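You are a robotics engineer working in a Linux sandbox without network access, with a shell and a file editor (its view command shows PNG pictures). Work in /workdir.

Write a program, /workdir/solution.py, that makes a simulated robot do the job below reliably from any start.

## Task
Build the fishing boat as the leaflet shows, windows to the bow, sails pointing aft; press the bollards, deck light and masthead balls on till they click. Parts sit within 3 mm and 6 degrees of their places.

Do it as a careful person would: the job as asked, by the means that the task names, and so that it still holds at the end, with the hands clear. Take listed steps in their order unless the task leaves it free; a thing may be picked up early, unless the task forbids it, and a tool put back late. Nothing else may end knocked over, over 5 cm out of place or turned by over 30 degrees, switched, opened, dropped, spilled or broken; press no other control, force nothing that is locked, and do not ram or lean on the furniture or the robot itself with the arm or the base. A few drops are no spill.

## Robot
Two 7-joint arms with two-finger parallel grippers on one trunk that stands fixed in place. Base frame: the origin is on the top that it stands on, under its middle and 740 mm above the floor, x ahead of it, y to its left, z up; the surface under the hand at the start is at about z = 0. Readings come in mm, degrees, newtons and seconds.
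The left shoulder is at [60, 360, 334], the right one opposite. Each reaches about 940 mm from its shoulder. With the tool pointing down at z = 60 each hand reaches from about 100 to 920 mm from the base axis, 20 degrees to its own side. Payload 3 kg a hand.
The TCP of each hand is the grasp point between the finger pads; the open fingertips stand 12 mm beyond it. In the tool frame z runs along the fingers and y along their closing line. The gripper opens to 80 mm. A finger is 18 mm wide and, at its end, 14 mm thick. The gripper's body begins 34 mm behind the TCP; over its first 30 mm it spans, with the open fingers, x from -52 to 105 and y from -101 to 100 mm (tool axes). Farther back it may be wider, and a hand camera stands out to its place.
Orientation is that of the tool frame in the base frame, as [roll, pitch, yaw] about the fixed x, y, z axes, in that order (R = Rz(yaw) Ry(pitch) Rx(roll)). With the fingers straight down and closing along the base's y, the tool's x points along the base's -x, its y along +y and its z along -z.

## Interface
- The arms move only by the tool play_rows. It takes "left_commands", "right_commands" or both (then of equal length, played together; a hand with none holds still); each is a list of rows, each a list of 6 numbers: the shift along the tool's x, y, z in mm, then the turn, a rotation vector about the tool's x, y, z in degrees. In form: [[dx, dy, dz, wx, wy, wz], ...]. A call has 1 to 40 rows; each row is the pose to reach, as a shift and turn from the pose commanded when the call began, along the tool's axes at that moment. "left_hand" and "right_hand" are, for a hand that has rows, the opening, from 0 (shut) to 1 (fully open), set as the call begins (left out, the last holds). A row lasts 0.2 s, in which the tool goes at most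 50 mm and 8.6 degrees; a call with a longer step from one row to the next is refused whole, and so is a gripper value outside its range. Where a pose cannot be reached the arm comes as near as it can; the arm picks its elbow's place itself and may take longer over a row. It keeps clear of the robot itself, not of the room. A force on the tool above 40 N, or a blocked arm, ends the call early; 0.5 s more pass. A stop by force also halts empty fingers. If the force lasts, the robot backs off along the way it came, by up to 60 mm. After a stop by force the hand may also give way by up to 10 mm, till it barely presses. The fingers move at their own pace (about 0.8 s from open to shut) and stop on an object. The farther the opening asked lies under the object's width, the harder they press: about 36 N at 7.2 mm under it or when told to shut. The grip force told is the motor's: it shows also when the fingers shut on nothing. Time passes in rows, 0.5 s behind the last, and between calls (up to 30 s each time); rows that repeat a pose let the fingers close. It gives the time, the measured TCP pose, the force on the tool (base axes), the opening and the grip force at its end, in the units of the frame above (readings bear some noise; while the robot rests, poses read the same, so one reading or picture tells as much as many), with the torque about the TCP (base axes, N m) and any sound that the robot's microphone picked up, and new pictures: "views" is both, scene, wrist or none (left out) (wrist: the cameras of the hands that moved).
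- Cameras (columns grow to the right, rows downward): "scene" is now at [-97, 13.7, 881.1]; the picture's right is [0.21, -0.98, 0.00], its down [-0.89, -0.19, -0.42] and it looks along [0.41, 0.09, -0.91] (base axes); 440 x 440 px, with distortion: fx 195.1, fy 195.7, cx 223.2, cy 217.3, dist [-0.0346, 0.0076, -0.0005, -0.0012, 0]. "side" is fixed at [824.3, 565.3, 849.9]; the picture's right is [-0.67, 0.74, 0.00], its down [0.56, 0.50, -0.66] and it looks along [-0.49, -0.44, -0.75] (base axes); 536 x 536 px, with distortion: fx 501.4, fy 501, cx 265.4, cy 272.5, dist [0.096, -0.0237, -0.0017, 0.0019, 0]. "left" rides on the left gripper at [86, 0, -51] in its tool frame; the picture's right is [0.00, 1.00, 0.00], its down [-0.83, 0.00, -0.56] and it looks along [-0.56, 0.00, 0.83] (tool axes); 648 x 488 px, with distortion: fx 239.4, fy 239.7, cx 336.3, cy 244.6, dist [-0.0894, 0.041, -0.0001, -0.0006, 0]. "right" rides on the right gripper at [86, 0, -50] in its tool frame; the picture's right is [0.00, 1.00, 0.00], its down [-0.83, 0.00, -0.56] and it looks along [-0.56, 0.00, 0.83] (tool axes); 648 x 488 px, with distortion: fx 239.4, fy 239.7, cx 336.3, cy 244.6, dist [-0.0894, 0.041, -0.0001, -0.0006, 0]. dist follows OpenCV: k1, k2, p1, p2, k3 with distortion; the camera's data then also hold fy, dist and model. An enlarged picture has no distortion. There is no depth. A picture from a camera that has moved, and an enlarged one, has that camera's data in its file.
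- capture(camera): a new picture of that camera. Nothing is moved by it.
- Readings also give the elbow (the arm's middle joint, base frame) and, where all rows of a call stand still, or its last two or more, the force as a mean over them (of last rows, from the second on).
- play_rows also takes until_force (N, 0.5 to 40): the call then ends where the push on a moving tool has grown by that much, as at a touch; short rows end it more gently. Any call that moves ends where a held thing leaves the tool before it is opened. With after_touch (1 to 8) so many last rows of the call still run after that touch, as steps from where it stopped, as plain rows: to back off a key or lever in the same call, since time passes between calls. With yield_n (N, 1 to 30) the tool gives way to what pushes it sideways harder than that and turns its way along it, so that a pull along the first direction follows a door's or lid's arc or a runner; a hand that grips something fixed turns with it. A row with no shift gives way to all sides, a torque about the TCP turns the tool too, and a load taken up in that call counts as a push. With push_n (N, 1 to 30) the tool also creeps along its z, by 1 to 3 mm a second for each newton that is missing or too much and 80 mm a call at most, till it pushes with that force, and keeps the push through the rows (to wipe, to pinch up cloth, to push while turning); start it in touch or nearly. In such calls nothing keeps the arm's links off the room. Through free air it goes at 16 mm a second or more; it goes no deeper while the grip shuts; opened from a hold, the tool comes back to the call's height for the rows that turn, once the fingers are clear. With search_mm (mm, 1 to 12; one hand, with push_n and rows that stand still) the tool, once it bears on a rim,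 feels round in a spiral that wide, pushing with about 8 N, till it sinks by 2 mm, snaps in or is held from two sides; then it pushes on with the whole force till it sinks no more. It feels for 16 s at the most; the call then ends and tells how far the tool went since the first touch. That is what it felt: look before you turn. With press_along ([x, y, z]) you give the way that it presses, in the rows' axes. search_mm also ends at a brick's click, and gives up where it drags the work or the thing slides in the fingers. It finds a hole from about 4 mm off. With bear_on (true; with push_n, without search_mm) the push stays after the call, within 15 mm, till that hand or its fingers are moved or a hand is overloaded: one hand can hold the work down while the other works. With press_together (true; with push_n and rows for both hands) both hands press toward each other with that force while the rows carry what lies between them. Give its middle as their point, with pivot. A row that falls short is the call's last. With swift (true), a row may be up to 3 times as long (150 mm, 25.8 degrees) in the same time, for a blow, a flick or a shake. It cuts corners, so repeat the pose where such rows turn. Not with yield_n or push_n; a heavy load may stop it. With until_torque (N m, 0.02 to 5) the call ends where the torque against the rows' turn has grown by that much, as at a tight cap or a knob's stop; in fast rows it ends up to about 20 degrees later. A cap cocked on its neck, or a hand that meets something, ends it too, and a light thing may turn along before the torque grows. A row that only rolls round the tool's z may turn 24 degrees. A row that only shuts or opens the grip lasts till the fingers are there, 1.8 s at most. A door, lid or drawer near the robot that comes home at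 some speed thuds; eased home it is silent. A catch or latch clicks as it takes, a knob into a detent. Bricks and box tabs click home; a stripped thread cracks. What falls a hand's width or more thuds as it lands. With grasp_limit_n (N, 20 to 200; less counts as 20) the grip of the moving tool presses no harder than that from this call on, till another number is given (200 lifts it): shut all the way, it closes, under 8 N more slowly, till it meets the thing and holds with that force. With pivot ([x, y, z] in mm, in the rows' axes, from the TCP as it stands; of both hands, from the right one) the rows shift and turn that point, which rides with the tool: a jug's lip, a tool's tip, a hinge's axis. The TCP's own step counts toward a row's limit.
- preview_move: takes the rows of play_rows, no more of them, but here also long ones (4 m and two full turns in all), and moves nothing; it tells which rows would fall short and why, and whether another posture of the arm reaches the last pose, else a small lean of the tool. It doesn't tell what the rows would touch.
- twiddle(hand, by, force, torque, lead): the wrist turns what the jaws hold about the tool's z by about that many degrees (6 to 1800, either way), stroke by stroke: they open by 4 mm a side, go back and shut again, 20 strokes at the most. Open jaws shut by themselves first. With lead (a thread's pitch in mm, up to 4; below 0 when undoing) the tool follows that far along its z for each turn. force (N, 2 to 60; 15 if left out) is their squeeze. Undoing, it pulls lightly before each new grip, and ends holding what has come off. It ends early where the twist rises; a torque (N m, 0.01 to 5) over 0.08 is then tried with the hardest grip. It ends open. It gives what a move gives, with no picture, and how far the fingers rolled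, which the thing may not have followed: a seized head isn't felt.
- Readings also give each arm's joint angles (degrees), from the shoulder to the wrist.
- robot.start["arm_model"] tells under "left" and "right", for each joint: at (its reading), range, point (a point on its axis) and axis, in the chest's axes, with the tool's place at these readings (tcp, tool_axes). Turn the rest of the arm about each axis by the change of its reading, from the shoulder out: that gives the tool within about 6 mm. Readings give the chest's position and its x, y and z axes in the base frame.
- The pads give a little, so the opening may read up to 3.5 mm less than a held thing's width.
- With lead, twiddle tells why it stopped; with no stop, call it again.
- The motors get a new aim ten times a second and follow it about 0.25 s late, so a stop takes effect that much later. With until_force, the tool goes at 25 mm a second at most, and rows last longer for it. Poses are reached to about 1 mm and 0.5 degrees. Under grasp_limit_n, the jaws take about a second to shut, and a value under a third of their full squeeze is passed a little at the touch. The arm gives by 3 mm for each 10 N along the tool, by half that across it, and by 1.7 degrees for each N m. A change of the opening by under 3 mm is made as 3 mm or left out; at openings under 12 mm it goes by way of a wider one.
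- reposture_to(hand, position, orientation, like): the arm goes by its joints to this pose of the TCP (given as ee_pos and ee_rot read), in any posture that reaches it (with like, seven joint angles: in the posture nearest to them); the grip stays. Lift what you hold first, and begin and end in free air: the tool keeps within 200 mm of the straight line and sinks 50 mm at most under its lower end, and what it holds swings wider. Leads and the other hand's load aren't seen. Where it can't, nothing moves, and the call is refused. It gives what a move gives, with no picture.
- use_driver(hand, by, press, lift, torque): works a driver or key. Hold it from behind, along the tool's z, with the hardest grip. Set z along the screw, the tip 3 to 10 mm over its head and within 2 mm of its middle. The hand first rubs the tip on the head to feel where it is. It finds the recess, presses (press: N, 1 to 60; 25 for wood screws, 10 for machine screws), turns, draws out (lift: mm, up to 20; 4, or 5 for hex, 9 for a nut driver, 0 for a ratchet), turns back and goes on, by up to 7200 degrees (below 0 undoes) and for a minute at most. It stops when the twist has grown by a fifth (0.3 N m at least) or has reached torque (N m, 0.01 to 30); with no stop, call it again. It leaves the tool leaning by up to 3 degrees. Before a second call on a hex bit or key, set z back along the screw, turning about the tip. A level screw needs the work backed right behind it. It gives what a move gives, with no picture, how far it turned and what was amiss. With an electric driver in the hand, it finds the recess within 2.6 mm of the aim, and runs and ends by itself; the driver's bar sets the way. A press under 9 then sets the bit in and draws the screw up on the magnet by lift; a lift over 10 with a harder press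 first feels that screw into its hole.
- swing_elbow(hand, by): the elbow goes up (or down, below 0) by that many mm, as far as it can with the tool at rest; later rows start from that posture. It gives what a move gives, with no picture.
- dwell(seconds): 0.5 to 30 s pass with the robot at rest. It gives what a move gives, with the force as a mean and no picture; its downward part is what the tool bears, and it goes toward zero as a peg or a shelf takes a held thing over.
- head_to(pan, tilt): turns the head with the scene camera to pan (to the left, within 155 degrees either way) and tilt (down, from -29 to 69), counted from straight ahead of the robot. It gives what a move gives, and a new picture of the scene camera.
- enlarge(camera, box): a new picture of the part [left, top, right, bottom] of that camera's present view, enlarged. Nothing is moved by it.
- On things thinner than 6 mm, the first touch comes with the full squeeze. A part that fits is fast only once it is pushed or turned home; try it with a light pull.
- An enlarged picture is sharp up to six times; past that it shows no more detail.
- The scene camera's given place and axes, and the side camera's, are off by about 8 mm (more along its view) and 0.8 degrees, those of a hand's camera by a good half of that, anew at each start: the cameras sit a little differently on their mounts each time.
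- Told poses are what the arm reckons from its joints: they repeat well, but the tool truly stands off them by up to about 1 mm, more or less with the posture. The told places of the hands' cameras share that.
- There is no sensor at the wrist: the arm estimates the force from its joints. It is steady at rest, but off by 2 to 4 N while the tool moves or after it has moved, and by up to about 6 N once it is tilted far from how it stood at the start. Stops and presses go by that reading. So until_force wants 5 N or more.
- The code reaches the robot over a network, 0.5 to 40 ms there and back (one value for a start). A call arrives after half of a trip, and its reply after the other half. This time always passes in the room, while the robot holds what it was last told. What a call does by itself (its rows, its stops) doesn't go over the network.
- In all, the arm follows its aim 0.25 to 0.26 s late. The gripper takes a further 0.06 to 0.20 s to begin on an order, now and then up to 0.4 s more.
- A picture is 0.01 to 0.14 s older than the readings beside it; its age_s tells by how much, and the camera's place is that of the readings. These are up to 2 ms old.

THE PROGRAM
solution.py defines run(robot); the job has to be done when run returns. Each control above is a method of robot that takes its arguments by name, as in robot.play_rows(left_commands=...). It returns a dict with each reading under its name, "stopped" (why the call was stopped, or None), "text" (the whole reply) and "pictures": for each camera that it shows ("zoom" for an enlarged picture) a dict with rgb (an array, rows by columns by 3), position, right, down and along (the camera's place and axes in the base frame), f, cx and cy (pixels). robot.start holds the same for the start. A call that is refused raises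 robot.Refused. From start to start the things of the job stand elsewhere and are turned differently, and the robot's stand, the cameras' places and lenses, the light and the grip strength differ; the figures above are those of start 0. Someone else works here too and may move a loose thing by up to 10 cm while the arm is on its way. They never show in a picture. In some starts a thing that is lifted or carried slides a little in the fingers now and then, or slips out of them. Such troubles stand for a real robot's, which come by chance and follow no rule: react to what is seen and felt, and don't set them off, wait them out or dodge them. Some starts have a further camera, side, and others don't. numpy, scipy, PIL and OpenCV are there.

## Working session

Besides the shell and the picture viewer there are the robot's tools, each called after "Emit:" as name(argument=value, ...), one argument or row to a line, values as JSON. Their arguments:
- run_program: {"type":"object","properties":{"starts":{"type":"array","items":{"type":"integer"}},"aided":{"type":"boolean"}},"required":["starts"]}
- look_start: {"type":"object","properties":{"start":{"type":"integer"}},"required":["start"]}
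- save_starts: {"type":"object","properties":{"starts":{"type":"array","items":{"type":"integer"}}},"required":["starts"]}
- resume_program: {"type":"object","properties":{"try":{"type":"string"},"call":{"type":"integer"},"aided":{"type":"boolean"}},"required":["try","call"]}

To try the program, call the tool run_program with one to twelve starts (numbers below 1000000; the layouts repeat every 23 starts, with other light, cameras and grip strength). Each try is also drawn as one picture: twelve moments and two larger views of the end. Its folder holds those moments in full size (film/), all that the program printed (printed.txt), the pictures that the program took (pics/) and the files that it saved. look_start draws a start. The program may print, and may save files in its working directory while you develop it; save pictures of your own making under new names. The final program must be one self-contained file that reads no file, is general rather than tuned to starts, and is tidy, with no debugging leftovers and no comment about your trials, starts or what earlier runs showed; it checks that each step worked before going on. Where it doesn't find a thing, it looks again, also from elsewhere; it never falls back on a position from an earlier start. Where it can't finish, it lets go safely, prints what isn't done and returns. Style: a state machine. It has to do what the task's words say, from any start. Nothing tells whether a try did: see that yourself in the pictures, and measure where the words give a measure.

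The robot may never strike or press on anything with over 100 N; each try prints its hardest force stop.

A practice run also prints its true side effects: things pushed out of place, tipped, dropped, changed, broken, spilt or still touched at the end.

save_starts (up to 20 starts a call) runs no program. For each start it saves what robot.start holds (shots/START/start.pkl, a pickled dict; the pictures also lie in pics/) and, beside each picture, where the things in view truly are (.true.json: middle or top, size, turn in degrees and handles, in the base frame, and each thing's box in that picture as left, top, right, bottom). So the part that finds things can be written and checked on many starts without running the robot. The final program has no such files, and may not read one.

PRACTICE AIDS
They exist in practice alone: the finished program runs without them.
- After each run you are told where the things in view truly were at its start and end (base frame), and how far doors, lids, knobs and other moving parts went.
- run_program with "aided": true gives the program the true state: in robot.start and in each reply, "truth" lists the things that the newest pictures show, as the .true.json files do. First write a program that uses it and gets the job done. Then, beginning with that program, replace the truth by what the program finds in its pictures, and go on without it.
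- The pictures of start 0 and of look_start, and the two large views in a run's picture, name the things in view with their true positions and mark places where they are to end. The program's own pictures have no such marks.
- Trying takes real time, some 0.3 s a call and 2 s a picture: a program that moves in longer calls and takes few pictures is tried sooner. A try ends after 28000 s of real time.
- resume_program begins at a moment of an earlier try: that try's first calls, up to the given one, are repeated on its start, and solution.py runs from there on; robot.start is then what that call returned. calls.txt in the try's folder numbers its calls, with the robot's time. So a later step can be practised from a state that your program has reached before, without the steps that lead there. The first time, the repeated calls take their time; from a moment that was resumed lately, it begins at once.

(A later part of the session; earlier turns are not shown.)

```bash
cd /workdir && wc -l src/*.py dev/tail.py dev/opt.py && cat dev/tail.py dev/opt.py
```

```text
    98 src/a_geometry.py
   151 src/b_shapes.py
   245 src/c_vision.py
   188 src/d_kit.py
   172 src/e_arm.py
   244 src/f_world.py
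   359 src/g_plan.py
   215 src/h_hand.py
    21 src/head.py
   542 src/i_scout.py
   526 src/j_builder.py
   142 dev/tail.py
     2 dev/opt.py
  2905 total

# ======== development harness
import pickle, time, traceback, json, sys
np.set_printoptions(precision=1,suppress=True,linewidth=220)
OPT=dict(stop=None)
_print=print
LOG=None
def print(*a,**k):
    if LOG is None: _print(*a,**k)
    else: _print(*a,file=LOG); LOG.flush()
NOTES=[]
class Rec:
    def __init__(s,robot):
        s._r=robot; s.Refused=robot.Refused; s.start=robot.start; s.n=0; s.t=robot.start['time']; s.truth=robot.start.get('truth')
        s.f=open('calls.pkl','wb') if not hasattr(type(robot),'offline') else None
        s._dump('start',{},robot.start)
    def _dump(s,name,k,r):
        if s.f is None: return
        if isinstance(r,dict):
            r=dict(r); r['pictures']={c:{a:b for a,b in p.items() if a!='rgb'} for c,p in r.get('pictures',{}).items()}
        pickle.dump((s.n,name,k,r),s.f); s.f.flush()
    def __getattr__(s,name):
        fn=getattr(s._r,name)
        def call(**k):
            s.n+=1
            try: r=fn(**k)
            except s.Refused as e:
                s._dump(name,k,str(e)); print(f'   [{s.n}] REFUSED',name,e); raise
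            s._dump(name,k,r); s.t=r.get('time',s.t)
            if r.get('truth'): s.truth=r['truth']
            if name=='play_rows':
                h='left' if 'left_commands' in k else 'right'
                o={a:b for a,b in k.items() if not a.endswith('commands')}; rows=k[h+'_commands']
                extra=[l for l in r['text'].split('\n') if not l.startswith(('left_','right_','time','chest','head pan','left joints','right joints','stops so far'))]
                print(f'   [{s.n}] {h[0]} rows{len(rows)}',np.array(rows[-1]),' '.join(f'{a}={np.round(b,2)}' for a,b in o.items()),'->',r[h+'_ee_pos'],'F',r[h+'_ft_force'],'w',r[h+'_grip_width'],r[h+'_grip_force'],' '.join(extra)[:330])
            elif r.get('stopped'): print(f'   [{s.n}] STOPPED',name,r['stopped'])
            return r
        return call
REC=None
def say(*a): print(f'[{REC.n}]',*a)
def pp(P): return 'None' if P is None else '(%.2f %.2f %.2f | yaw %.1f lean %.1f)'%(*P[:3,3],yaw_of(P),lean_of(P))
def kname(k):
    return next((s.name for s in STEPS if s.kind is k),None) or {id(HULL):'hull',id(RACK):'rack',id(LEAFLET):'leaflet'}.get(id(k),'?')
def spy(owner,name,show):
    fn=owner[name] if isinstance(owner,dict) else getattr(owner,name)
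    def w(*a,**k):
        t0=time.process_time(); r=fn(*a,**k); m=show(r,*a,**k)
        if m: say(f'  {name}:',m,'%.1fs'%(time.process_time()-t0))
        return r
    if isinstance(owner,dict): owner[name]=w
    else: setattr(owner,name,w)
G=globals()
def sg(r): return f'{kname(r.kind)} {pp(r.pose)} cover {r.cover:.2f} share {r.share:.2f}'
spy(G,'examine',lambda r,*a,**k:sg(r) if r.cover>0 else None)
spy(G,'ringed',lambda r,*a:f'{r:.2f}')
spy(G,'settle',lambda r,*a,**k:sg(r) if r.kind in(HULL,RACK,LEAFLET) else None)
spy(G,'calibrate',lambda r,h,*a:f'{h.name} {pp(r)} corr {np.round(h.correction[:3,3],2).tolist()} {np.round(spin_of(h.correction),2).tolist()} mount {np.round(h.mount[:3,3],2).tolist()}')
spy(Router,'find',lambda r,s:f'{s.arm.name} '+('NONE' if r is None else f'{len(r)} legs p{s.patience:.1f} to {np.round(s.ends[1])} tcp {np.round(s.tools[1][:3,3])}'))
def find_route(*a): return Router(*a).find()
spy(Scout,'track',lambda r,s,v,t:None if r is None else f'{kname(t.kind)} {r} {pp(t.pose)}')
spy(Scout,'identify',lambda r,s,h,p,rad:f'{p} r{rad:.0f} '+('' if r else 'STRANGER'))
spy(Scout,'next_target',lambda r,s,*a:f'{r} missing {[k.name for k,p in s.world.parts.items() if p.pose is None]}')
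def tr(r):
    if r is None: return 'NONE'
    g=r.hold['grip']; return f'{"ASIDE "+kname(r.part.kind)+" " if r.targets.aside else ""}{r.pick.arm.name} cost {r.cost:.1f} (pick {r.pick.cost:.1f} place {r.place.cost:.1f}) w{r.hold["width"]:.0f}/{r.hold["opening"]:.0f} grip {g[:3,3]}{(six_of(inverse(g)@r.hold["stance"]).round().astype(int).tolist()) if r.targets.aside else ""} tilt {slant(g):.0f} slant {slant(r.pick.pose):.0f}/{slant(r.place.pose):.0f} q {np.round(r.pick.posture)} -> {np.round(r.place.posture)} z {r.place.pose[2,3]:.0f} idle {r.idle[0]:.0f}'
spy(Planner,'transfer',lambda r,*a,**k:tr(r))
_tri=Scout.triangulate
def _t(views,part,pose):
    r=_tri(views,part,pose); say('  triangulate:',len(views),pp(r),'' if r is None else np.round((inverse(views[-1].tool)@r)[:3,3],2).tolist()); return r
Scout.triangulate=staticmethod(_t)
spy(Hand,'creep',lambda r,h,q:f'{r} q {np.round(h.world.postures[h.arm])} for {np.round(q)}')
spy(Scout,'find_again',lambda r,s,h,p:pp(p.pose))
_mg=Scout.measure_grip
def _m(s,h,**k):
    g=h.grip; t0=time.process_time(); r=_mg(s,h,**k); P=h.load.pose; Q=h.pose@inverse(g); pads=(h.pose@PAD_MIDDLE)[:3,3]; y=h.pose[:3,1]; x=unit(np.cross(y,UP)); A=np.c_[x,y,np.cross(x,y)]
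    d=P@inverse(Q); G['MG']=six=np.r_[(carry(d,pads)-pads)@A,spin_of(d)@A]
    say('  measure_grip:',np.round(six,1).tolist(),'share',' '.join('%.2f'%f[1] for f in r or []),'part',pp(P),'%.1fs'%(time.process_time()-t0)); return r
Scout.measure_grip=_m
spy(Scout,'measure_seat',lambda r,s,*a:f'{pp(r)} hull {pp(s.world.hull.pose)}')
spy(Scout,'measure_fitted',lambda r,s,h,st,*a:f'{len(h)} cover {r.cover:.2f} share {r.share:.2f} off {np.round(s.world.parts[st].local[:3,3]-st.seat,2).tolist()} {np.round(spin_of(s.world.parts[st].local),1).tolist()}')
def snapshot(b):
    W=b.world; names={id(p):s.name for s,p in W.parts.items()}; names.update({id(W.hull):'hull',id(W.rack):'rack',id(W.leaflet):'leaflet'})
    L=lambda P:None if P is None else np.asarray(P).tolist()
    return dict(things={names[id(t)]:(L(t.local),names.get(id(t.parent))) for t in [W.hull,W.rack,W.leaflet,*W.parts.values()]},table=L(W.table),clutter=[L(c.shape.solids[0]) for c in W.clutter],
        hands={h.name:dict(correction=L(h.correction),mount=L(h.mount),green=L(h.green),q=L(W.postures[h.arm]),grip=L(h.grip),load=names.get(id(h.load))) for h in b.hands.values()},strangers=[(L(p),float(r)) for p,r in b.scout.strangers],head=L(b.scout.head_correction),bare=np.packbits(b.scout.bare).tobytes().hex(),
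        done=[s.name for s in STEPS if s not in getattr(b,'todo',STEPS)],call=REC.n)
def restore(W,d):
    by={s.name:p for s,p in W.parts.items()}; by.update(hull=W.hull,rack=W.rack,leaflet=W.leaflet)
    for n,(P,par) in d['things'].items(): by[n].local=None if P is None else np.array(P); by[n].parent=by.get(par)
    W.table=np.array(d['table']); W.clutter=[fixture([np.array(c)]) for c in d['clutter']]; W.unknown=0.0
    return by
EV=None
def state_of(b):
    W=b.world; d=snapshot(b); d.pop('bare'); d['open']={a.name:W.openings[a] for a in W.arms}; d['hand']=b.hand and b.hand.name; d['step']=b.step.name if b.todo else None
    d['tumbled']=[kname(k) for k in b.scout.tumbled]
    if b.transfer: d['planned']=b.transfer.hold['grip'].copy(); d['part']=next(s.name for s,p in W.parts.items() if p is b.transfer.part)
    return d
_look=Hand.look
def look(h,*a,**k):
    v=_look(h,*a,**k); v.call=REC.n
    if EV: pickle.dump(dict(what='look',by=h.name,state=G.get('STATE'),green=v.green,caller=[f.name for f in traceback.extract_stack(limit=6)],**state_of(B)),EV); EV.flush()
    return v
Hand.look=look
def watch_states():
    for st in State:
        if st is State.DONE: continue
        def make(name,fn):
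            def w(b):
                step=b.step.name if getattr(b,'todo',None) else ''
                say('==',name,step,'t=%.0f'%REC.t); G['STATE']=name
                if name=='plan' and REC.f:
                    open('snaps.jsonl','a').write(json.dumps(snapshot(b))+'\n')
                    if not getattr(b,'shown',0):
                        b.shown=1
                        for s,p in b.world.parts.items(): print('     ',s.name,pp(p.pose))
                        print('      table',b.world.table.ravel(),'clutter',[(c.shape.low,c.shape.high) for c in b.world.clutter])
                if OPT['stop'] and OPT['stop'](name,step): return State.DONE
                try: return fn(b)
                except Trouble as e: say('BLOCKED',e); NOTES.append(f'[{REC.n}] {name}: {e}'[:110]); raise
            return w
        setattr(Builder,st.name.lower(),make(st.name.lower(),getattr(Builder,st.name.lower())))
watch_states()
def run(robot):
    global REC,LOG,EV
    REC=Rec(robot); t0=time.time()
    if REC.f: LOG=open('log.txt','w'); EV=open('events.pkl','wb')
    b=G['B']=Builder(REC)
    try:
        if OPT.get('resume'):
            d=OPT['resume']; by=restore(b.world,d); REC.n=d['call']
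            for h in b.hands.values():
                e=d['hands'][h.name]; h.correction,h.mount,h.green=(np.array(e[k]) for k in('correction','mount','green'))
                if e['load']: h.load,h.grip=by[e['load']],np.array(e['grip'])
            b.scout.strangers=[(np.array(p),r) for p,r in d['strangers']]; b.scout.head_correction=np.array(d['head']); b.uncalibrated=[]; b.scout.bare=np.unpackbits(np.frombuffer(bytes.fromhex(d['bare']),np.uint8))[:len(b.scout.bare)]>0; b.overview=b.scout.head_view(robot.start['pictures']['scene']) if 'scene' in robot.start['pictures'] else None
            b.todo=[s for s in STEPS if s.name not in d['done']]
            b.run(State.PLAN)
        else: b.run()
    except Exception:
        if hasattr(type(robot),'offline'): raise
        print(traceback.format_exc()); NOTES.append('CRASH '+traceback.format_exc()[-300:])
    say('END sim %.0f real %.0f cpu %.0f'%(REC.t,time.time()-t0,time.process_time()))
    _print('left',len(b.todo),'real %.0f'%(time.time()-t0),'|',len(NOTES),'; '.join(NOTES[-4:]))
OPT['stop']=None
ATTEMPTS=24
```

```bash
cd /workdir && cat src/j_builder.py
```

```text
# ---------------------------------------------------------------- the job

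MID_LOOK = 35.0         # an empty hand takes a second look this high over its grip
LAST_LOOK = 3.0         # a held part gets a last look this high over its peg
TRIAL_PRESS, GENTLE_PRESS, FIRM_PRESS = 9.0, 15.0, 29.0     # N: on a rim, against rubbing, and to make a part click
# Where to feel for a peg, from its measured place: along the camera's view, where that is least sure, and across.
FEELERS = ((0, 0), (1.7, 0), (-1.7, 0), (0, 1.7), (0, -1.7), (3.4, 0), (-3.4, 0), (0, 0))
TOLERANCES = (2.5, 3.5, 5.0)    # how proud (mm), how turned and how tipped (degrees) a fitted part may look
ATTEMPTS = 40           # how often one step may look round, plan or recover


class State(enum.Enum):
    LOOK_ROUND = enum.auto()
    CALIBRATE = enum.auto()
    SEARCH = enum.auto()
    PLAN = enum.auto()
    APPROACH = enum.auto()
    TAKE = enum.auto()
    CARRY = enum.auto()
    SET_ASIDE = enum.auto()
    SIGHT = enum.auto()
    AIM = enum.auto()
    SET_ON = enum.auto()
    PRESS = enum.auto()
    LIFT_OFF = enum.auto()
    LET_GO = enum.auto()
    PUSH_HOME = enum.auto()
    CHECK = enum.auto()
    RECOVER = enum.auto()
    GIVE_UP = enum.auto()
    FINISH = enum.auto()
    DONE = enum.auto()


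class Builder:
    """The state machine. Each state is a method that returns the next state."""

    def __init__(self, robot):
        self.world = World(robot.start)
        self.hands = {arm: Hand(robot, self.world, arm) for arm in self.world.arms}
        self.planner = Planner(self.world)
        self.scout = Scout(robot, self.world)
        self.scout.measure_table(self.scout.head_view(robot.start["pictures"]["scene"]), 250)
        self.uncalibrated = list(self.hands.values())
        self.todo = list(STEPS)
        self.put_off = set()        # the steps that there is no way to do till something else has been cleared away
        self.cramped = None         # the parts to be set aside ahead of their turn, with the tries left for each
        self.attempts = 0           # at the present step
        self.feelers = []           # the offsets that are left to try for its peg
        self.setbacks = 0           # how often the held part's way had to be planned anew
        self.rejected = False       # the step's part is on the boat, but has to be taken and set on again
        self.pushes = 0             # how often the fingertips have pressed on it
        self.felt = False           # they have felt how high it stands
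        self.trouble = None         # the latest thing that went wrong
        self.hints = []             # where lost parts may well be: (point, how far round it)
        self.overview = None        # the head's picture of the table
        self.transfer = None        # the plan for the part in work
        self.hand = None            # the hand that carries it out
        self.views = []             # close views of the part before it is gripped
        self.seat = None            # where the part is to end, as last measured

    def run(self, state=State.LOOK_ROUND):
        while state is not State.DONE:
            if state in (State.LOOK_ROUND, State.PLAN, State.RECOVER):
                self.attempts += 1
                state = state if self.attempts <= ATTEMPTS else State.GIVE_UP
            try:
                state = getattr(self, state.name.lower())()
            except Trouble as trouble:
                self.trouble, state = trouble, State.RECOVER

    @property
    def step(self):
        """The leaflet's next step, passing over those that are put off and those that build on them."""
        free = (step for k, step in enumerate(self.todo) if step not in self.put_off
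                and all(math.dist(step.seat[:2], under.seat[:2]) > 25 for under in self.todo[:k]))
        return next(free, self.todo[0])

    @property
    def part(self):
        return self.transfer.part

    @property
    def target(self):
        return self.transfer.targets.poses[self.transfer.place.index]

    def can_rest(self, hand, rest):
        return hand.stands_at(rest) or self.world.arm_room(hand.arm, rest, hand.arm.spheres, [hand.load])[0] > -LEEWAY

    def park(self, hand, posture=None):
        for rest in self.planner.rests(hand.arm) if posture is None else [posture]:
            if self.can_rest(hand, rest):
                return hand.travel(rest)
        raise Blocked(f"no place to park the {hand.name} arm")

    def go(self, reach, idle):
        """Parks the other arm and travels to the reach, which is not tried again if that fails."""
        hand, other = self.hands[reach.arm], self.hands[self.world.other(reach.arm)]
        try:
            if not self.can_rest(other, idle):
                self.park(hand)
            self.park(other, idle)
            hand.travel(reach.posture)
        except Blocked:
            self.world.refused[reach.arm].append(reach.posture)
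            raise
        return hand

    def go_best(self, find_reach, hands=None):
        """Sends the hand with the cheapest reach there; returns that hand, or None if neither has a reach."""
        options = []
        for hand in hands or [hand for hand in self.hands.values() if not hand.load]:
            for idle in self.planner.idles(hand.arm):
                reach = find_reach(hand.arm, idle)
                if reach:
                    options.append((reach.cost + self.planner.parking(hand.arm, idle), reach, idle))
                    break
        return self.go(*min(options, key=lambda option: option[0])[1:]) if options else None

    def go_and_look(self, point, distance, hands=None, **how):
        return self.go_best(lambda arm, idle: self.planner.viewpoint(arm, point, distance, idle=idle, **how), hands)

    def look_round(self):
        """With the arms out of the way, the head finds the hull, the rack and the leaflet."""
        for hand in self.hands.values():
            self.park(hand)
        self.overview = self.scout.head_zoom()
        if not self.scout.find_furniture(self.overview):
            raise Trouble("the hull, the rack or the leaflet is not to be seen")
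        self.scout.measure_table(self.overview, 250)
        self.world.unknown = min(self.world.unknown, 110.0)
        return State.CALIBRATE if self.uncalibrated else State.SEARCH

    def calibrate(self):
        """One hand learns how its camera sits, from three views of the hull."""
        hand, hull = self.uncalibrated[0], self.world.hull.pose
        middle = carry(hull, DECK * UP)
        hull_views, finger_views = [], []
        for side in ((-1, 0), (0.4, -hand.arm.side), (0.4, hand.arm.side)):
            if self.go_and_look(middle, 240, [hand], slants=(20, 10), side=side, skip=[self.world.hull]):
                hull_views.append(self.scout.wide(hand))
                finger_views.append(hand.look(hand.pose[:3, 3], 62))
        hull = calibrate(hand, hull, hull_views, finger_views) if len(hull_views) > 1 else None
        if hull is None:
            raise Trouble(f"the {hand.name} camera's pictures of the hull don't agree")
        if len(self.uncalibrated) == len(self.hands):
            self.scout.realign(self.overview, hull)
        self.uncalibrated.remove(hand)
        self.scout.scan(hand)
        if self.uncalibrated:
            return State.CALIBRATE
        self.scout.note_bare(self.overview)
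        return State.SEARCH

    def search(self):
        """Looks at one more piece of the table, till every part has been found."""
        if all(part.pose is not None for part in self.world.parts.values()):
            if self.world.unknown:
                self.scout.map_clutter()
            self.hints = []
            return State.PLAN
        spots = [(point, 25.0) for point, radius in self.scout.spots(self.overview) if radius < 65 and not self.hints]
        target = self.scout.next_target([*self.hints, *spots, (self.world.hull.pose[:3, 3], 300.0)])
        if target is None:
            self.scout.start_over()
            self.scout.tumbled |= {part.kind for part in self.world.parts.values() if part.pose is None}
            self.attempts += ATTEMPTS // 4
            raise Trouble("a part is nowhere to be seen")
        hand = self.go_and_look(target, 350)
        if hand and not self.scout.scan(hand):
            return State.LOOK_ROUND
        return State.SEARCH

    def miss(self, part, point, reach):
        """Notes that a part has to be looked for round a point."""
        part.local = part.parent = None
        self.rejected, self.pushes, self.felt = False, 0, False
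        self.scout.lost |= {step for step in self.todo if self.world.parts[step] is part}
        self.hints.append((point, reach))
        self.scout.start_over()
        return State.SEARCH

    def next_transfer(self):
        """What brings the job on: saving a part from being boxed in, the step itself, or making the step possible."""
        planner, parts, bare = self.planner, self.world.parts, self.scout.cells[self.scout.bare]
        if self.cramped is None:
            self.cramped = {parts[step]: 4 for step in self.todo[1:] if planner.boxed_in(self.todo, step, bare)}
        for step in self.todo[1:]:
            transfer = self.cramped.get(parts[step]) and planner.staging(self.todo, step, bare)
            if transfer:
                self.cramped[parts[step]] -= 1
                return transfer
        part = parts[self.step]
        transfer = planner.transfer(part, planner.seats(self.step))
        for step in sorted(self.todo, key=lambda step: gap(parts[step].pose, part.pose)):
            if not transfer and parts[step].parent is None and gap(parts[step].pose, part.pose) < 150:
                transfer = planner.staging(self.todo, step, bare)
        return transfer

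    def plan(self):
        if not self.todo:
            return State.FINISH
        if self.hand and self.hand.load:
            self.transfer.place = None
            self.setbacks += 1
            return State.CARRY
        if self.world.parts[self.step].parent is self.world.hull and not self.rejected:
            return State.CHECK
        self.transfer = self.next_transfer()
        if not self.transfer:
            step = self.step
            if not any(self.world.refused.values()):
                self.put_off.add(step)
            self.world.forget_refusals()
            self.attempts += ATTEMPTS // 5
            raise Trouble(f"no way to bring the {step.name} to its place")
        self.hand = self.hands[self.transfer.pick.arm]
        return State.APPROACH

    def approach(self):
        """Goes to where the part is expected, and makes sure that it still lies there."""
        hand, part, transfer, hold = self.hand, self.part, self.transfer, self.transfer.hold
        planned = transfer.pick.pose @ inverse(hold["stance"])
        self.go(transfer.pick, transfer.idle)
        hand.release(hold["opening"])
        if not self.scout.scan(hand):
            return State.LOOK_ROUND
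        if part.pose is not None and gap(part.pose, planned) > 15:
            return State.SEARCH
        view = part.pose is not None and self.scout.find_again(hand, part)
        if not view:
            return self.miss(part, planned[:3, 3], 100.0)
        found = aligned(part.kind, part.pose, planned)
        room = self.planner.hand_room((found @ hold["stance"])[None], APPROACH, hold["opening"], [part],
                                      lean=hold["lean"])[0]
        if gap(found, planned) > 6 or angle(found, planned) > 8 or room <= -LEEWAY:
            return State.SEARCH
        part.put(found, part.parent)
        self.views = [view]
        return State.TAKE

    def take(self):
        """Comes down round the part in two stages, measuring it at each, then grips and lifts it."""
        hand, part, hold = self.hand, self.part, self.transfer.hold
        pose, parent, top = part.pose, part.parent, hand.pose[2, 3]
        hand.dive(hold["lean"])
        for height, pace in ((MID_LOOK, 12), (0.0, 5)):
            if not hand.glide(raised(pose @ hold["stance"], height, hold["lean"]), pace, until_force=10):
                self.world.refused[hand.arm].append(self.transfer.pick.posture)
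                raise Blocked("the fingers didn't get round the part")
            self.views.append(self.scout.close_view(hand, part))
            pose = self.scout.triangulate(self.views, part, pose)
            if pose is None:
                raise Trouble("the part is not where it was")
        if not hand.grasp(part, pose, hold):
            hand.release(hold["opening"])
            raise Trouble("the grip missed the part")
        if not hand.withdraw(**({"until_force": 14} if parent else {})):
            hand.way_out = top
            hand.glide(pose @ hand.grip, 5, until_force=10)
            hand.let_go(hold["opening"], pose, parent)
            raise Blocked("the part didn't come free")
        self.setbacks = 0
        return State.CARRY

    def replan_place(self, choices):
        """Finds a new way to put the part down, as it now sits in the fingers."""
        transfer = self.transfer
        transfer.hold["grip"] = self.hand.grip
        idles = [transfer.idle, *self.planner.idles(self.hand.arm)]
        for targets in choices:
            for drop, idle in itertools.product((0, 2, 4, 8, 12) if targets.aside else (0, 2, 4), idles):
                place = self.planner.placing(self.hand.arm, self.part, transfer.hold, targets.raised(drop), idle)
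                if place:
                    transfer.targets, transfer.place, transfer.idle = targets.raised(drop), place, idle
                    return
        self.world.forget_refusals()
        raise Trouble("no way to put the part down")

    def free_spots(self):
        return self.planner.free_spots(self.part, self.scout.cells[self.scout.bare])

    def carry(self):
        """Brings the held part over its target, and looks how it sits in the fingers.

        A part that has twice failed to go on is rather set aside, to be gripped anew.
        """
        transfer = self.transfer
        if transfer.place is None:
            seats, spots = self.planner.seats(self.step), self.free_spots()
            anew = self.setbacks > 1 and not self.step.racked
            self.replan_place([spots] if transfer.targets.aside else [spots, seats] if anew else [seats, spots])
        self.go(transfer.place, transfer.idle)
        self.scout.measure_grip(self.hand)
        if self.has_slid():
            return State.PLAN
        self.feelers = list(FEELERS)
        return State.SET_ASIDE if transfer.targets.aside else State.SIGHT

    def has_slid(self):
        """Whether the part sits so differently in the fingers that the plan no longer holds."""
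        transfer, grip, index = self.transfer, self.hand.grip, self.transfer.place.index
        room = self.planner.hand_room(transfer.targets.poses[[index]] @ grip, transfer.targets.heights[index],
                                      transfer.hold["width"] + RELEASE_PLAY, [self.part])[0]
        return room <= -LEEWAY or gap(transfer.hold["grip"], grip) > 6 or angle(transfer.hold["grip"], grip) > 7

    def set_aside(self):
        """Lowers the part on to the table, to take it anew from there."""
        hand, part, transfer, rest = self.hand, self.part, self.transfer, self.target
        hand.dive()
        hand.glide(shifted(rest, 7 * UP) @ hand.grip, 5, until_force=8)
        hand.glide(shifted(rest, -1 * UP) @ hand.grip, 1.5, until_force=6)
        if gap(part.pose, rest) > 6:
            raise Trouble("something lies where the part was to be set down")
        hand.let_go(transfer.hold["width"] + RELEASE_PLAY, rest)
        if lean_of(rest) > 45:
            self.scout.tumbled.add(part.kind)
        self.cramped.pop(part, None)
        return State.PLAN

    def sight(self):
        """Measures the seat from above. The hand draws back from a masthead, which the held part would hide."""
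        hand = self.hand
        if self.step.on in (FORE_MAST, AFT_MAST):
            hand.glide(shifted(hand.pose, 25 * np.cross(hand.pose[:3, 1], UP)), 10, until_force=10)
        wide = self.scout.wide(hand)
        if self.scout.track(wide, self.world.hull) is False:
            return State.LOOK_ROUND
        self.seat = self.scout.measure_seat(hand, self.step, wide)
        if self.step.kind.swivels:
            self.seat = self.seat @ frame(yaw=50 * round(yaw_of(inverse(self.seat) @ self.target) / 50))
        hand.dive()
        return State.AIM

    def seated_tool(self, height):
        """The tool's pose with the held part that high over its seat."""
        return aligned(self.part.kind, self.seat, self.part.pose) @ frame(height * UP) @ self.hand.grip

    def height(self):
        """How high the held part is over its seat."""
        return (inverse(self.seat) @ self.part.pose)[2, 3]

    def last_height(self):
        """How high over its seat the held part is to be let go."""
        return max(self.target[2, 3] - self.seat[2, 3], 0) + 0.6

    def aim(self):
        """Brings the held part close over its peg, looking again at how it sits in the fingers."""
        hand, across = self.hand, self.hand.pose[:3, 1]
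        feeler = np.dot(self.feelers.pop(0), [np.cross(across, UP), across])
        for _ in range(3):
            if not hand.glide(shifted(self.seated_tool(self.step.slide + LAST_LOOK), feeler), 8, until_force=14):
                self.world.refused[hand.arm].append(self.transfer.place.posture)
                raise Blocked(f"something is in the way over the {self.step.name}'s place")
            self.scout.measure_grip(hand)
            if self.has_slid():
                hand.withdraw()
                return State.PLAN
            aimed = shifted(self.seated_tool(self.height()), feeler)
            if gap(hand.pose, aimed) < 0.7 and angle(hand.pose, aimed) < 1.5:
                break
        hand.tare()
        return State.PRESS if self.step.kind.clicks else State.SET_ON

    def sink(self, height, pace):
        """Goes down along the peg till the held part is that high over its seat, or meets something."""
        self.hand.glide(shifted(self.hand.pose, (height - self.height()) * self.seat[:3, 2]), pace, until_force=7)

    def bear_down(self, force, travel):
        """Presses on the held part, and looks whether it has given way in the fingers instead."""
        self.hand.press(force, travel)
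        if not self.hand.clicked:
            self.scout.measure_grip(self.hand, pressed=True)

    def lower(self, height, pace):
        """Brings the held part down to that height, pressing gently where it rubs; tells whether it got there."""
        for _ in range(4):
            self.sink(height, pace)
            stop = self.height()
            if stop > height + 1:
                self.bear_down(GENTLE_PRESS, min(stop - height, 5))
            if self.height() < height + 1 or self.height() > stop - 3:
                break
        return self.height() < height + 2.5

    def set_on(self):
        """Slides the part down its peg, slowly at first."""
        end = self.last_height()
        if self.lower(max(self.step.slide - 4.5, end), 1.5) and (self.lower(end, 4) or self.height() < end + 10):
            return State.LET_GO
        return State.LIFT_OFF

    def press(self):
        """Presses the held part on: lightly till it is past the rim of its peg, and only then firmly."""
        self.sink(self.last_height() + 1, 1.5)
        for force, depth in ((TRIAL_PRESS if self.feelers else FIRM_PRESS, 2.5), (FIRM_PRESS, 4)):
            self.bear_down(force, self.height() + 1.2)
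            if self.hand.clicked:
                break
            if self.height() > self.step.slide - depth:
                return State.LIFT_OFF
        return State.LET_GO

    def lift_off(self):
        """The part has met the rim of its peg: lifts it, to try a little to the side."""
        self.hand.withdraw()
        if not self.feelers:
            raise Trouble(f"the {self.step.name} doesn't go on")
        return State.SIGHT

    def let_go(self):
        seat = aligned(self.part.kind, self.seat, self.world.hull.pose)
        self.rejected, self.pushes, self.felt = False, 0, False
        self.hand.let_go(self.transfer.hold["width"] + RELEASE_PLAY, seat, self.world.hull)
        return State.CHECK

    def push_home(self):
        """Presses the part on with the shut fingertips, which also feel how high it stands."""
        part = self.part
        self.pushes += 1
        hand = self.go_best(lambda arm, idle: self.planner.prod(arm, part, idle))
        if hand:
            self.hand = hand
            hand.release(0)
            self.scout.track(self.scout.wide(hand), self.world.hull)
            hand.dive()
            hand.clicked = False
            top, tip = part.shape.high * UP, FINGERTIP * UP
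            hand.glide(shifted(hand.pose, carry(part.pose, top + 5 * UP) - carry(hand.pose, tip)), 5, until_force=7)
            hand.tare()
            hand.press(FIRM_PRESS if part.kind.clicks else GENTLE_PRESS, 13)
            if part.kind.clicks:
                part.put(shifted(part.pose, (carry(hand.pose, tip) - carry(part.pose, top)) * UP), self.world.hull)
                self.felt = True
            hand.withdraw()
        return State.CHECK

    def faults(self):
        """How far the step's part stands proud of its seat, and by how much it is turned and tipped."""
        local, period = self.part.local, self.part.kind.period
        return np.array([local[2, 3] - self.step.seat[2], period and abs(wrap(yaw_of(local), period)), lean_of(local)])

    def look_from_abeam(self, part, distance):
        """Takes a free hand to where its camera sees a part on the boat from the side; returns the view, or None."""
        hull = self.world.hull.pose
        side = hull[:2, 1] * np.sign(part.local[1, 3].round(-1) or -hull[:2, 1] @ hull[:2, 3])
        hand = self.go_and_look(carry(part.pose, part.shape.middle), distance, slants=(40, 30, 50, 20), side=side,
                                skip=[part])
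        if hand:
            self.scout.track(self.scout.wide(hand), self.world.hull)
            return self.scout.close_view(hand, part, 14)
        return None

    def inspect(self):
        """Measures the part on the boat, from a second side if one picture leaves doubt; tells whether it is there."""
        step, part = self.step, self.part
        views = [self.scout.close_view(self.hand, part, 14)]
        sighting = self.scout.measure_fitted(views, step, self.world.seat(step))
        if step.kind.clicks and sighting.cover > 0.4:
            return True
        unsure = step.kind.swivels or (step.kind.tokens and facing(views, step.kind, part.pose) < 0.3)
        if unsure or not sighting.credible or (self.faults() > TOLERANCES).any():
            view = self.look_from_abeam(part, 200)
            sighting = self.scout.measure_fitted([*views, view], step, self.world.seat(step)) if view else sighting
        return sighting.cover > 0.25 and (step.kind.clicks or sighting.share > 0.3)

    def check(self):
        """A part is in place once it has clicked, or is seen or felt there. Else it is pressed, retaken or sought."""
        step, part = self.step, self.part
        if not (step.kind.clicks and self.hand.clicked):
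            if not (self.faults()[0] > -3.5 if self.felt else self.inspect()):
                return self.miss(part, part.pose[:3, 3], 150.0)
            proud, turned, tipped = self.faults() > TOLERANCES
            if self.pushes < 2 and (proud or tipped or step.kind.clicks):
                return State.PUSH_HOME
            if turned or tipped or self.faults()[0] > (2.5 if self.felt else 5):
                self.rejected = True
                return State.PLAN
        part.local = frame(step.seat, yaw_of(part.local))
        self.todo.remove(step)
        self.attempts, self.put_off = 0, set()
        self.world.forget_refusals()
        return State.PLAN

    def free_hands(self):
        """Gets the hands into free air, noting a part that has slipped out."""
        if isinstance(self.trouble, Slipped) and self.trouble.hand.load:
            hand = self.trouble.hand
            self.scout.tumbled.add(hand.load.kind)
            self.miss(hand.load, hand.pose[:3, 3], 80.0)
            hand.load = None
        for hand in self.hands.values():
            hand.withdraw()

    def recover(self):
        """Picks the job up from what is known."""
        self.free_hands()
        return State.LOOK_ROUND if self.uncalibrated else State.SEARCH

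    def give_up(self):
        """Puts down what is held: on a free spot if it can, else on what lies under the hand."""
        hand = self.hand
        with contextlib.suppress(Trouble):
            self.free_hands()
            if hand and hand.load:
                self.replan_place([self.free_spots()])
                self.go(self.transfer.place, self.transfer.idle)
                self.set_aside()
        with contextlib.suppress(Trouble):
            if hand and hand.load:
                hand.dive()
                hand.glide(shifted(hand.pose, -hand.pose[2, 3] * UP), 12, until_force=8)
                hand.let_go(hand.opening + RELEASE_PLAY, hand.load.pose)
        print(f"Not done: {', '.join(step.name for step in self.todo)} ({self.trouble}).")
        return State.FINISH

    def finish(self):
        for hand in self.hands.values():
            with contextlib.suppress(Trouble):
                self.park(hand)
        return State.DONE


def run(robot):
    Builder(robot).run()
```

```bash
cd /workdir && cat src/h_hand.py
```

```text
# ---------------------------------------------------------------- moving and looking

NARROWEST_VIEW = 36.0       # the radius that an enlarged picture covers at least
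STANDSTILL = [[0.0] * 6]
PRESS_STEP = 1.4            # adds about 3 N against something hard


class Trouble(Exception):
    """Something did not go as planned."""


class Blocked(Trouble):
    """A move could not be planned, was refused, or did not arrive."""


class Slipped(Trouble):
    """The held part has left the fingers."""

    def __init__(self, hand):
        super().__init__(f"a part slipped out of the {hand.name} hand")
        self.hand = hand


class Hand:
    """One arm with its gripper and camera. Every reply of the robot keeps the world's postures up to date."""

    def __init__(self, robot, world, arm):
        self.robot, self.world, self.arm, self.name = robot, world, arm, arm.name
        self.correction = np.eye(4)     # from the camera's pose as told to its true one
        self.green = TABLE_GREEN        # the table's colour in its latest pictures
        self.load = None                # the part held
        self.grip = None                # the tool's pose in that part's axes
        self.held_width = 0.0           # the opening just after it was gripped
        self.clicked = False            # whether a click was heard since
        self.way_out = -np.inf          # while the fingers are among things: the height to go straight back to
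        self.lean = 0.0                 # how far from upright that way is
        self.idle_force = np.zeros(3)   # what the force reads with nothing touched
        self.note(robot.start)
        self.mount = inverse(self.pose) @ View(robot.start["pictures"][self.name]).told
        self.lens = robot.start["pictures"][self.name]

    def note(self, reply):
        self.force = np.array(reply[f"{self.name}_ft_force"], float)
        self.clicked |= any(word in str(reply.get("heard")) for word in ("snap", "click"))
        turn = Rotation.from_euler("xyz", reply[f"{self.name}_ee_rot"], degrees=True)
        self.stand(frame(reply[f"{self.name}_ee_pos"], rotation=turn.as_matrix()))
        self.world.postures[self.arm] = np.array(reply[f"{self.name}_joint angles"], float)
        self.world.openings[self.arm] = float(reply[f"{self.name}_grip_width"])
        if self.load and self.opening < self.held_width - 3.5:
            raise Slipped(self)
        return reply

    def stand(self, pose):
        self.pose = pose
        if self.load:
            self.load.put(pose @ inverse(self.grip))

    @property
    def opening(self):
        return self.world.openings[self.arm]

    def call(self, control, **arguments):
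        try:
            return getattr(self.robot, control)(**arguments)
        except self.robot.Refused as refusal:
            raise Blocked(str(refusal)) from refusal

    def spheres(self):
        """The arm with what it holds."""
        points = carry(inverse(self.grip), self.load.shape.surface(16)) if self.load else []
        held = np.array([(TOOL, point, 1, 0, 5, 0) for point in points], SPHERE)
        return np.concatenate([self.arm.opened(self.opening), held])

    def stands_at(self, posture):
        return np.abs(posture - self.world.postures[self.arm]).max() < 5 and gap(self.pose, self.arm.tool(posture)) < 2

    def travel(self, posture):
        """Goes to a posture along a route that keeps clear of the world, and by another where the robot refuses."""
        if self.stands_at(posture):
            return
        for _ in range(4):
            route = Router(self.world, self.arm, posture, self.spheres(), [self.load]).find()
            if route is None:
                break
            if all(self.swing(goal) for goal in route):
                return
        raise Blocked(f"no free way for the {self.name} arm")

    def swing(self, goal):
        """Goes straight in the joints, by stages; tells whether the robot took them all."""
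        start = self.world.postures[self.arm]
        line = np.linspace(start, goal, 2 + int(np.abs(goal - start)[:6].max() / 12.5))[1:]
        while len(line):
            stages = dict.fromkeys(min(stage, len(line) - 1) for stage in (3, 1, 5))
            taken = next((stage for stage in stages if self.reposture(line[stage])), None)
            if taken is None and not self.creep(line[0]):
                self.world.refused[self.arm].append(line[0])
                return False
            line = line[(taken or 0) + 1:]
        return True

    def creep(self, q):
        """Follows the tool's path to a posture near by in rows, which may come closer to the robot's own body."""
        start = self.world.postures[self.arm]
        count = 1 + int(np.abs(q - start) @ np.maximum(LEVERS / 30, 0.125))
        rows = [six_of(inverse(self.arm.tool(start)) @ self.arm.tool(stop)).tolist()
                for stop in np.linspace(start, q, min(count, 40) + 1)[1:]]
        self.play(rows, until_force=15)
        return gap(self.pose, self.arm.tool(q)) < 4

    def reposture(self, q):
        """Goes to a posture near by; tells whether the robot took it."""
        pose, before = self.arm.tool(q), self.world.postures[self.arm]
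        orientation = Rotation.from_matrix(pose[:3, :3]).as_euler("xyz", degrees=True)
        try:
            reply = self.robot.reposture_to(hand=self.name, position=pose[:3, 3].tolist(),
                                            orientation=orientation.tolist(), like=q.tolist())
        except self.robot.Refused:
            return False
        self.world.trails[self.arm] = [*self.world.trails[self.arm][-5:], before]
        self.note(reply)
        if gap(self.pose, pose) > 8:
            self.world.refused[self.arm].append(q)
            raise Blocked(f"the {self.name} arm stopped on its way: {reply['stopped']}")
        return True

    def rows(self, goal, step):
        way = inverse(self.pose) @ goal
        whole = np.r_[way[:3, 3], spin_of(way)]
        count = math.ceil(max(np.linalg.norm(whole[:3]) / step, np.linalg.norm(whole[3:]) / 6, 1))
        return np.linspace(0, whole, min(count, 40) + 1)[1:].tolist()

    def play(self, rows, opening=None, **options):
        options[f"{self.name}_commands"] = rows
        if opening is not None:
            options[f"{self.name}_hand"] = float(np.clip(opening / 80, 0, 1))
        return self.note(self.call("play_rows", **options))

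    def glide(self, goal, step=20.0, opening=None, **options):
        """Goes in a straight line, `step` mm a row; tells whether it arrived."""
        self.play(self.rows(goal, step), opening, **options)
        return gap(self.pose, goal) < 2

    def dive(self, lean=0.0):
        """Notes from where it is going down among things."""
        self.way_out, self.lean = self.pose[2, 3], lean

    def grasp(self, part, pose, hold):
        """Shuts the fingers on a part that lies at that pose; tells whether they hold something of its width."""
        astray = six_of(inverse(pose @ hold["stance"]) @ self.pose)
        self.play(STANDSTILL, 0)
        if not -4.5 < self.opening - hold["width"] < 3:
            return False
        self.grip = hold["grip"] @ nudge(astray * [1, 0, 1, 0, 1, 0])
        self.load, self.held_width, self.clicked = part, self.opening, False
        self.stand(self.pose)
        return True

    def release(self, opening):
        self.load = None
        self.play(STANDSTILL, opening)

    def let_go(self, opening, pose, parent=None):
        """Leaves the held part at that pose, and goes straight up to the height that it came from."""
        self.load.put(pose, parent)
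        self.release(opening)
        self.withdraw()

    def withdraw(self, **options):
        """Goes straight up out from among things; tells whether it got there."""
        rise, self.way_out = max(self.way_out - self.pose[2, 3], 0), -np.inf
        return rise < 1 or self.glide(raised(self.pose, rise, self.lean), 12, **options)

    def tare(self):
        """Notes what the force reads after a free move downwards."""
        self.idle_force = self.force

    def jog(self, shift):
        self.play([[*(shift @ self.pose[:3, :3]), 0.0, 0.0, 0.0]])

    def press(self, force, travel):
        """Pushes down by small steps till it hears a click, reaches that force or has sunk that far; then eases off.

        It gives way to the sideways force that comes from the arm's bending.
        """
        start = aim = self.pose[2, 3]
        for _ in range(26):
            push = self.force - self.idle_force
            if self.clicked or push[2] > force or start - self.pose[2, 3] > travel:
                break
            self.jog([*(0.15 * push[:2]), -PRESS_STEP])
            aim -= PRESS_STEP
        self.jog(0.8 * max(self.pose[2, 3] - aim, 0) * UP)

    def look(self, points=None, margin=0.0):
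        """A picture: the camera's whole view, or the part of it that shows base-frame points with a margin."""
        if points is None:
            picture = self.call("capture", camera=self.name)["pictures"][self.name]
        else:
            whole, points = View(self.lens), np.atleast_2d(points)
            whole.pose = self.pose @ self.mount @ self.correction
            ways = circle(1, 0, count=4) @ whole.pose[:3, :3].T
            pixels = whole.project(np.r_[(points[:, None] + margin * ways).reshape(-1, 3),
                                         points.mean(0) + NARROWEST_VIEW * ways])
            size = whole.size * np.clip(np.max(np.ptp(pixels, axis=0) / whole.size), 1 / 6, 1)
            corner = np.clip((pixels.min(0) + pixels.max(0) - size) / 2, 0, whole.size - size)
            box = np.r_[corner, corner + size].round().astype(int).tolist()
            picture = self.call("enlarge", camera=self.name, box=box)["pictures"]["zoom"]
        view = View(picture, self.correction)
        view.tool = view.told @ inverse(self.mount)
        view.robot = [(PALM, view.tool), self.world.beads(self.arm, False), self.world.beads(self.world.other(self.arm)),
                      *((FINGER, view.tool @ pose) for pose in finger_poses(self.opening))]
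        self.stand(view.tool)
        return view.balance(self.green)
```

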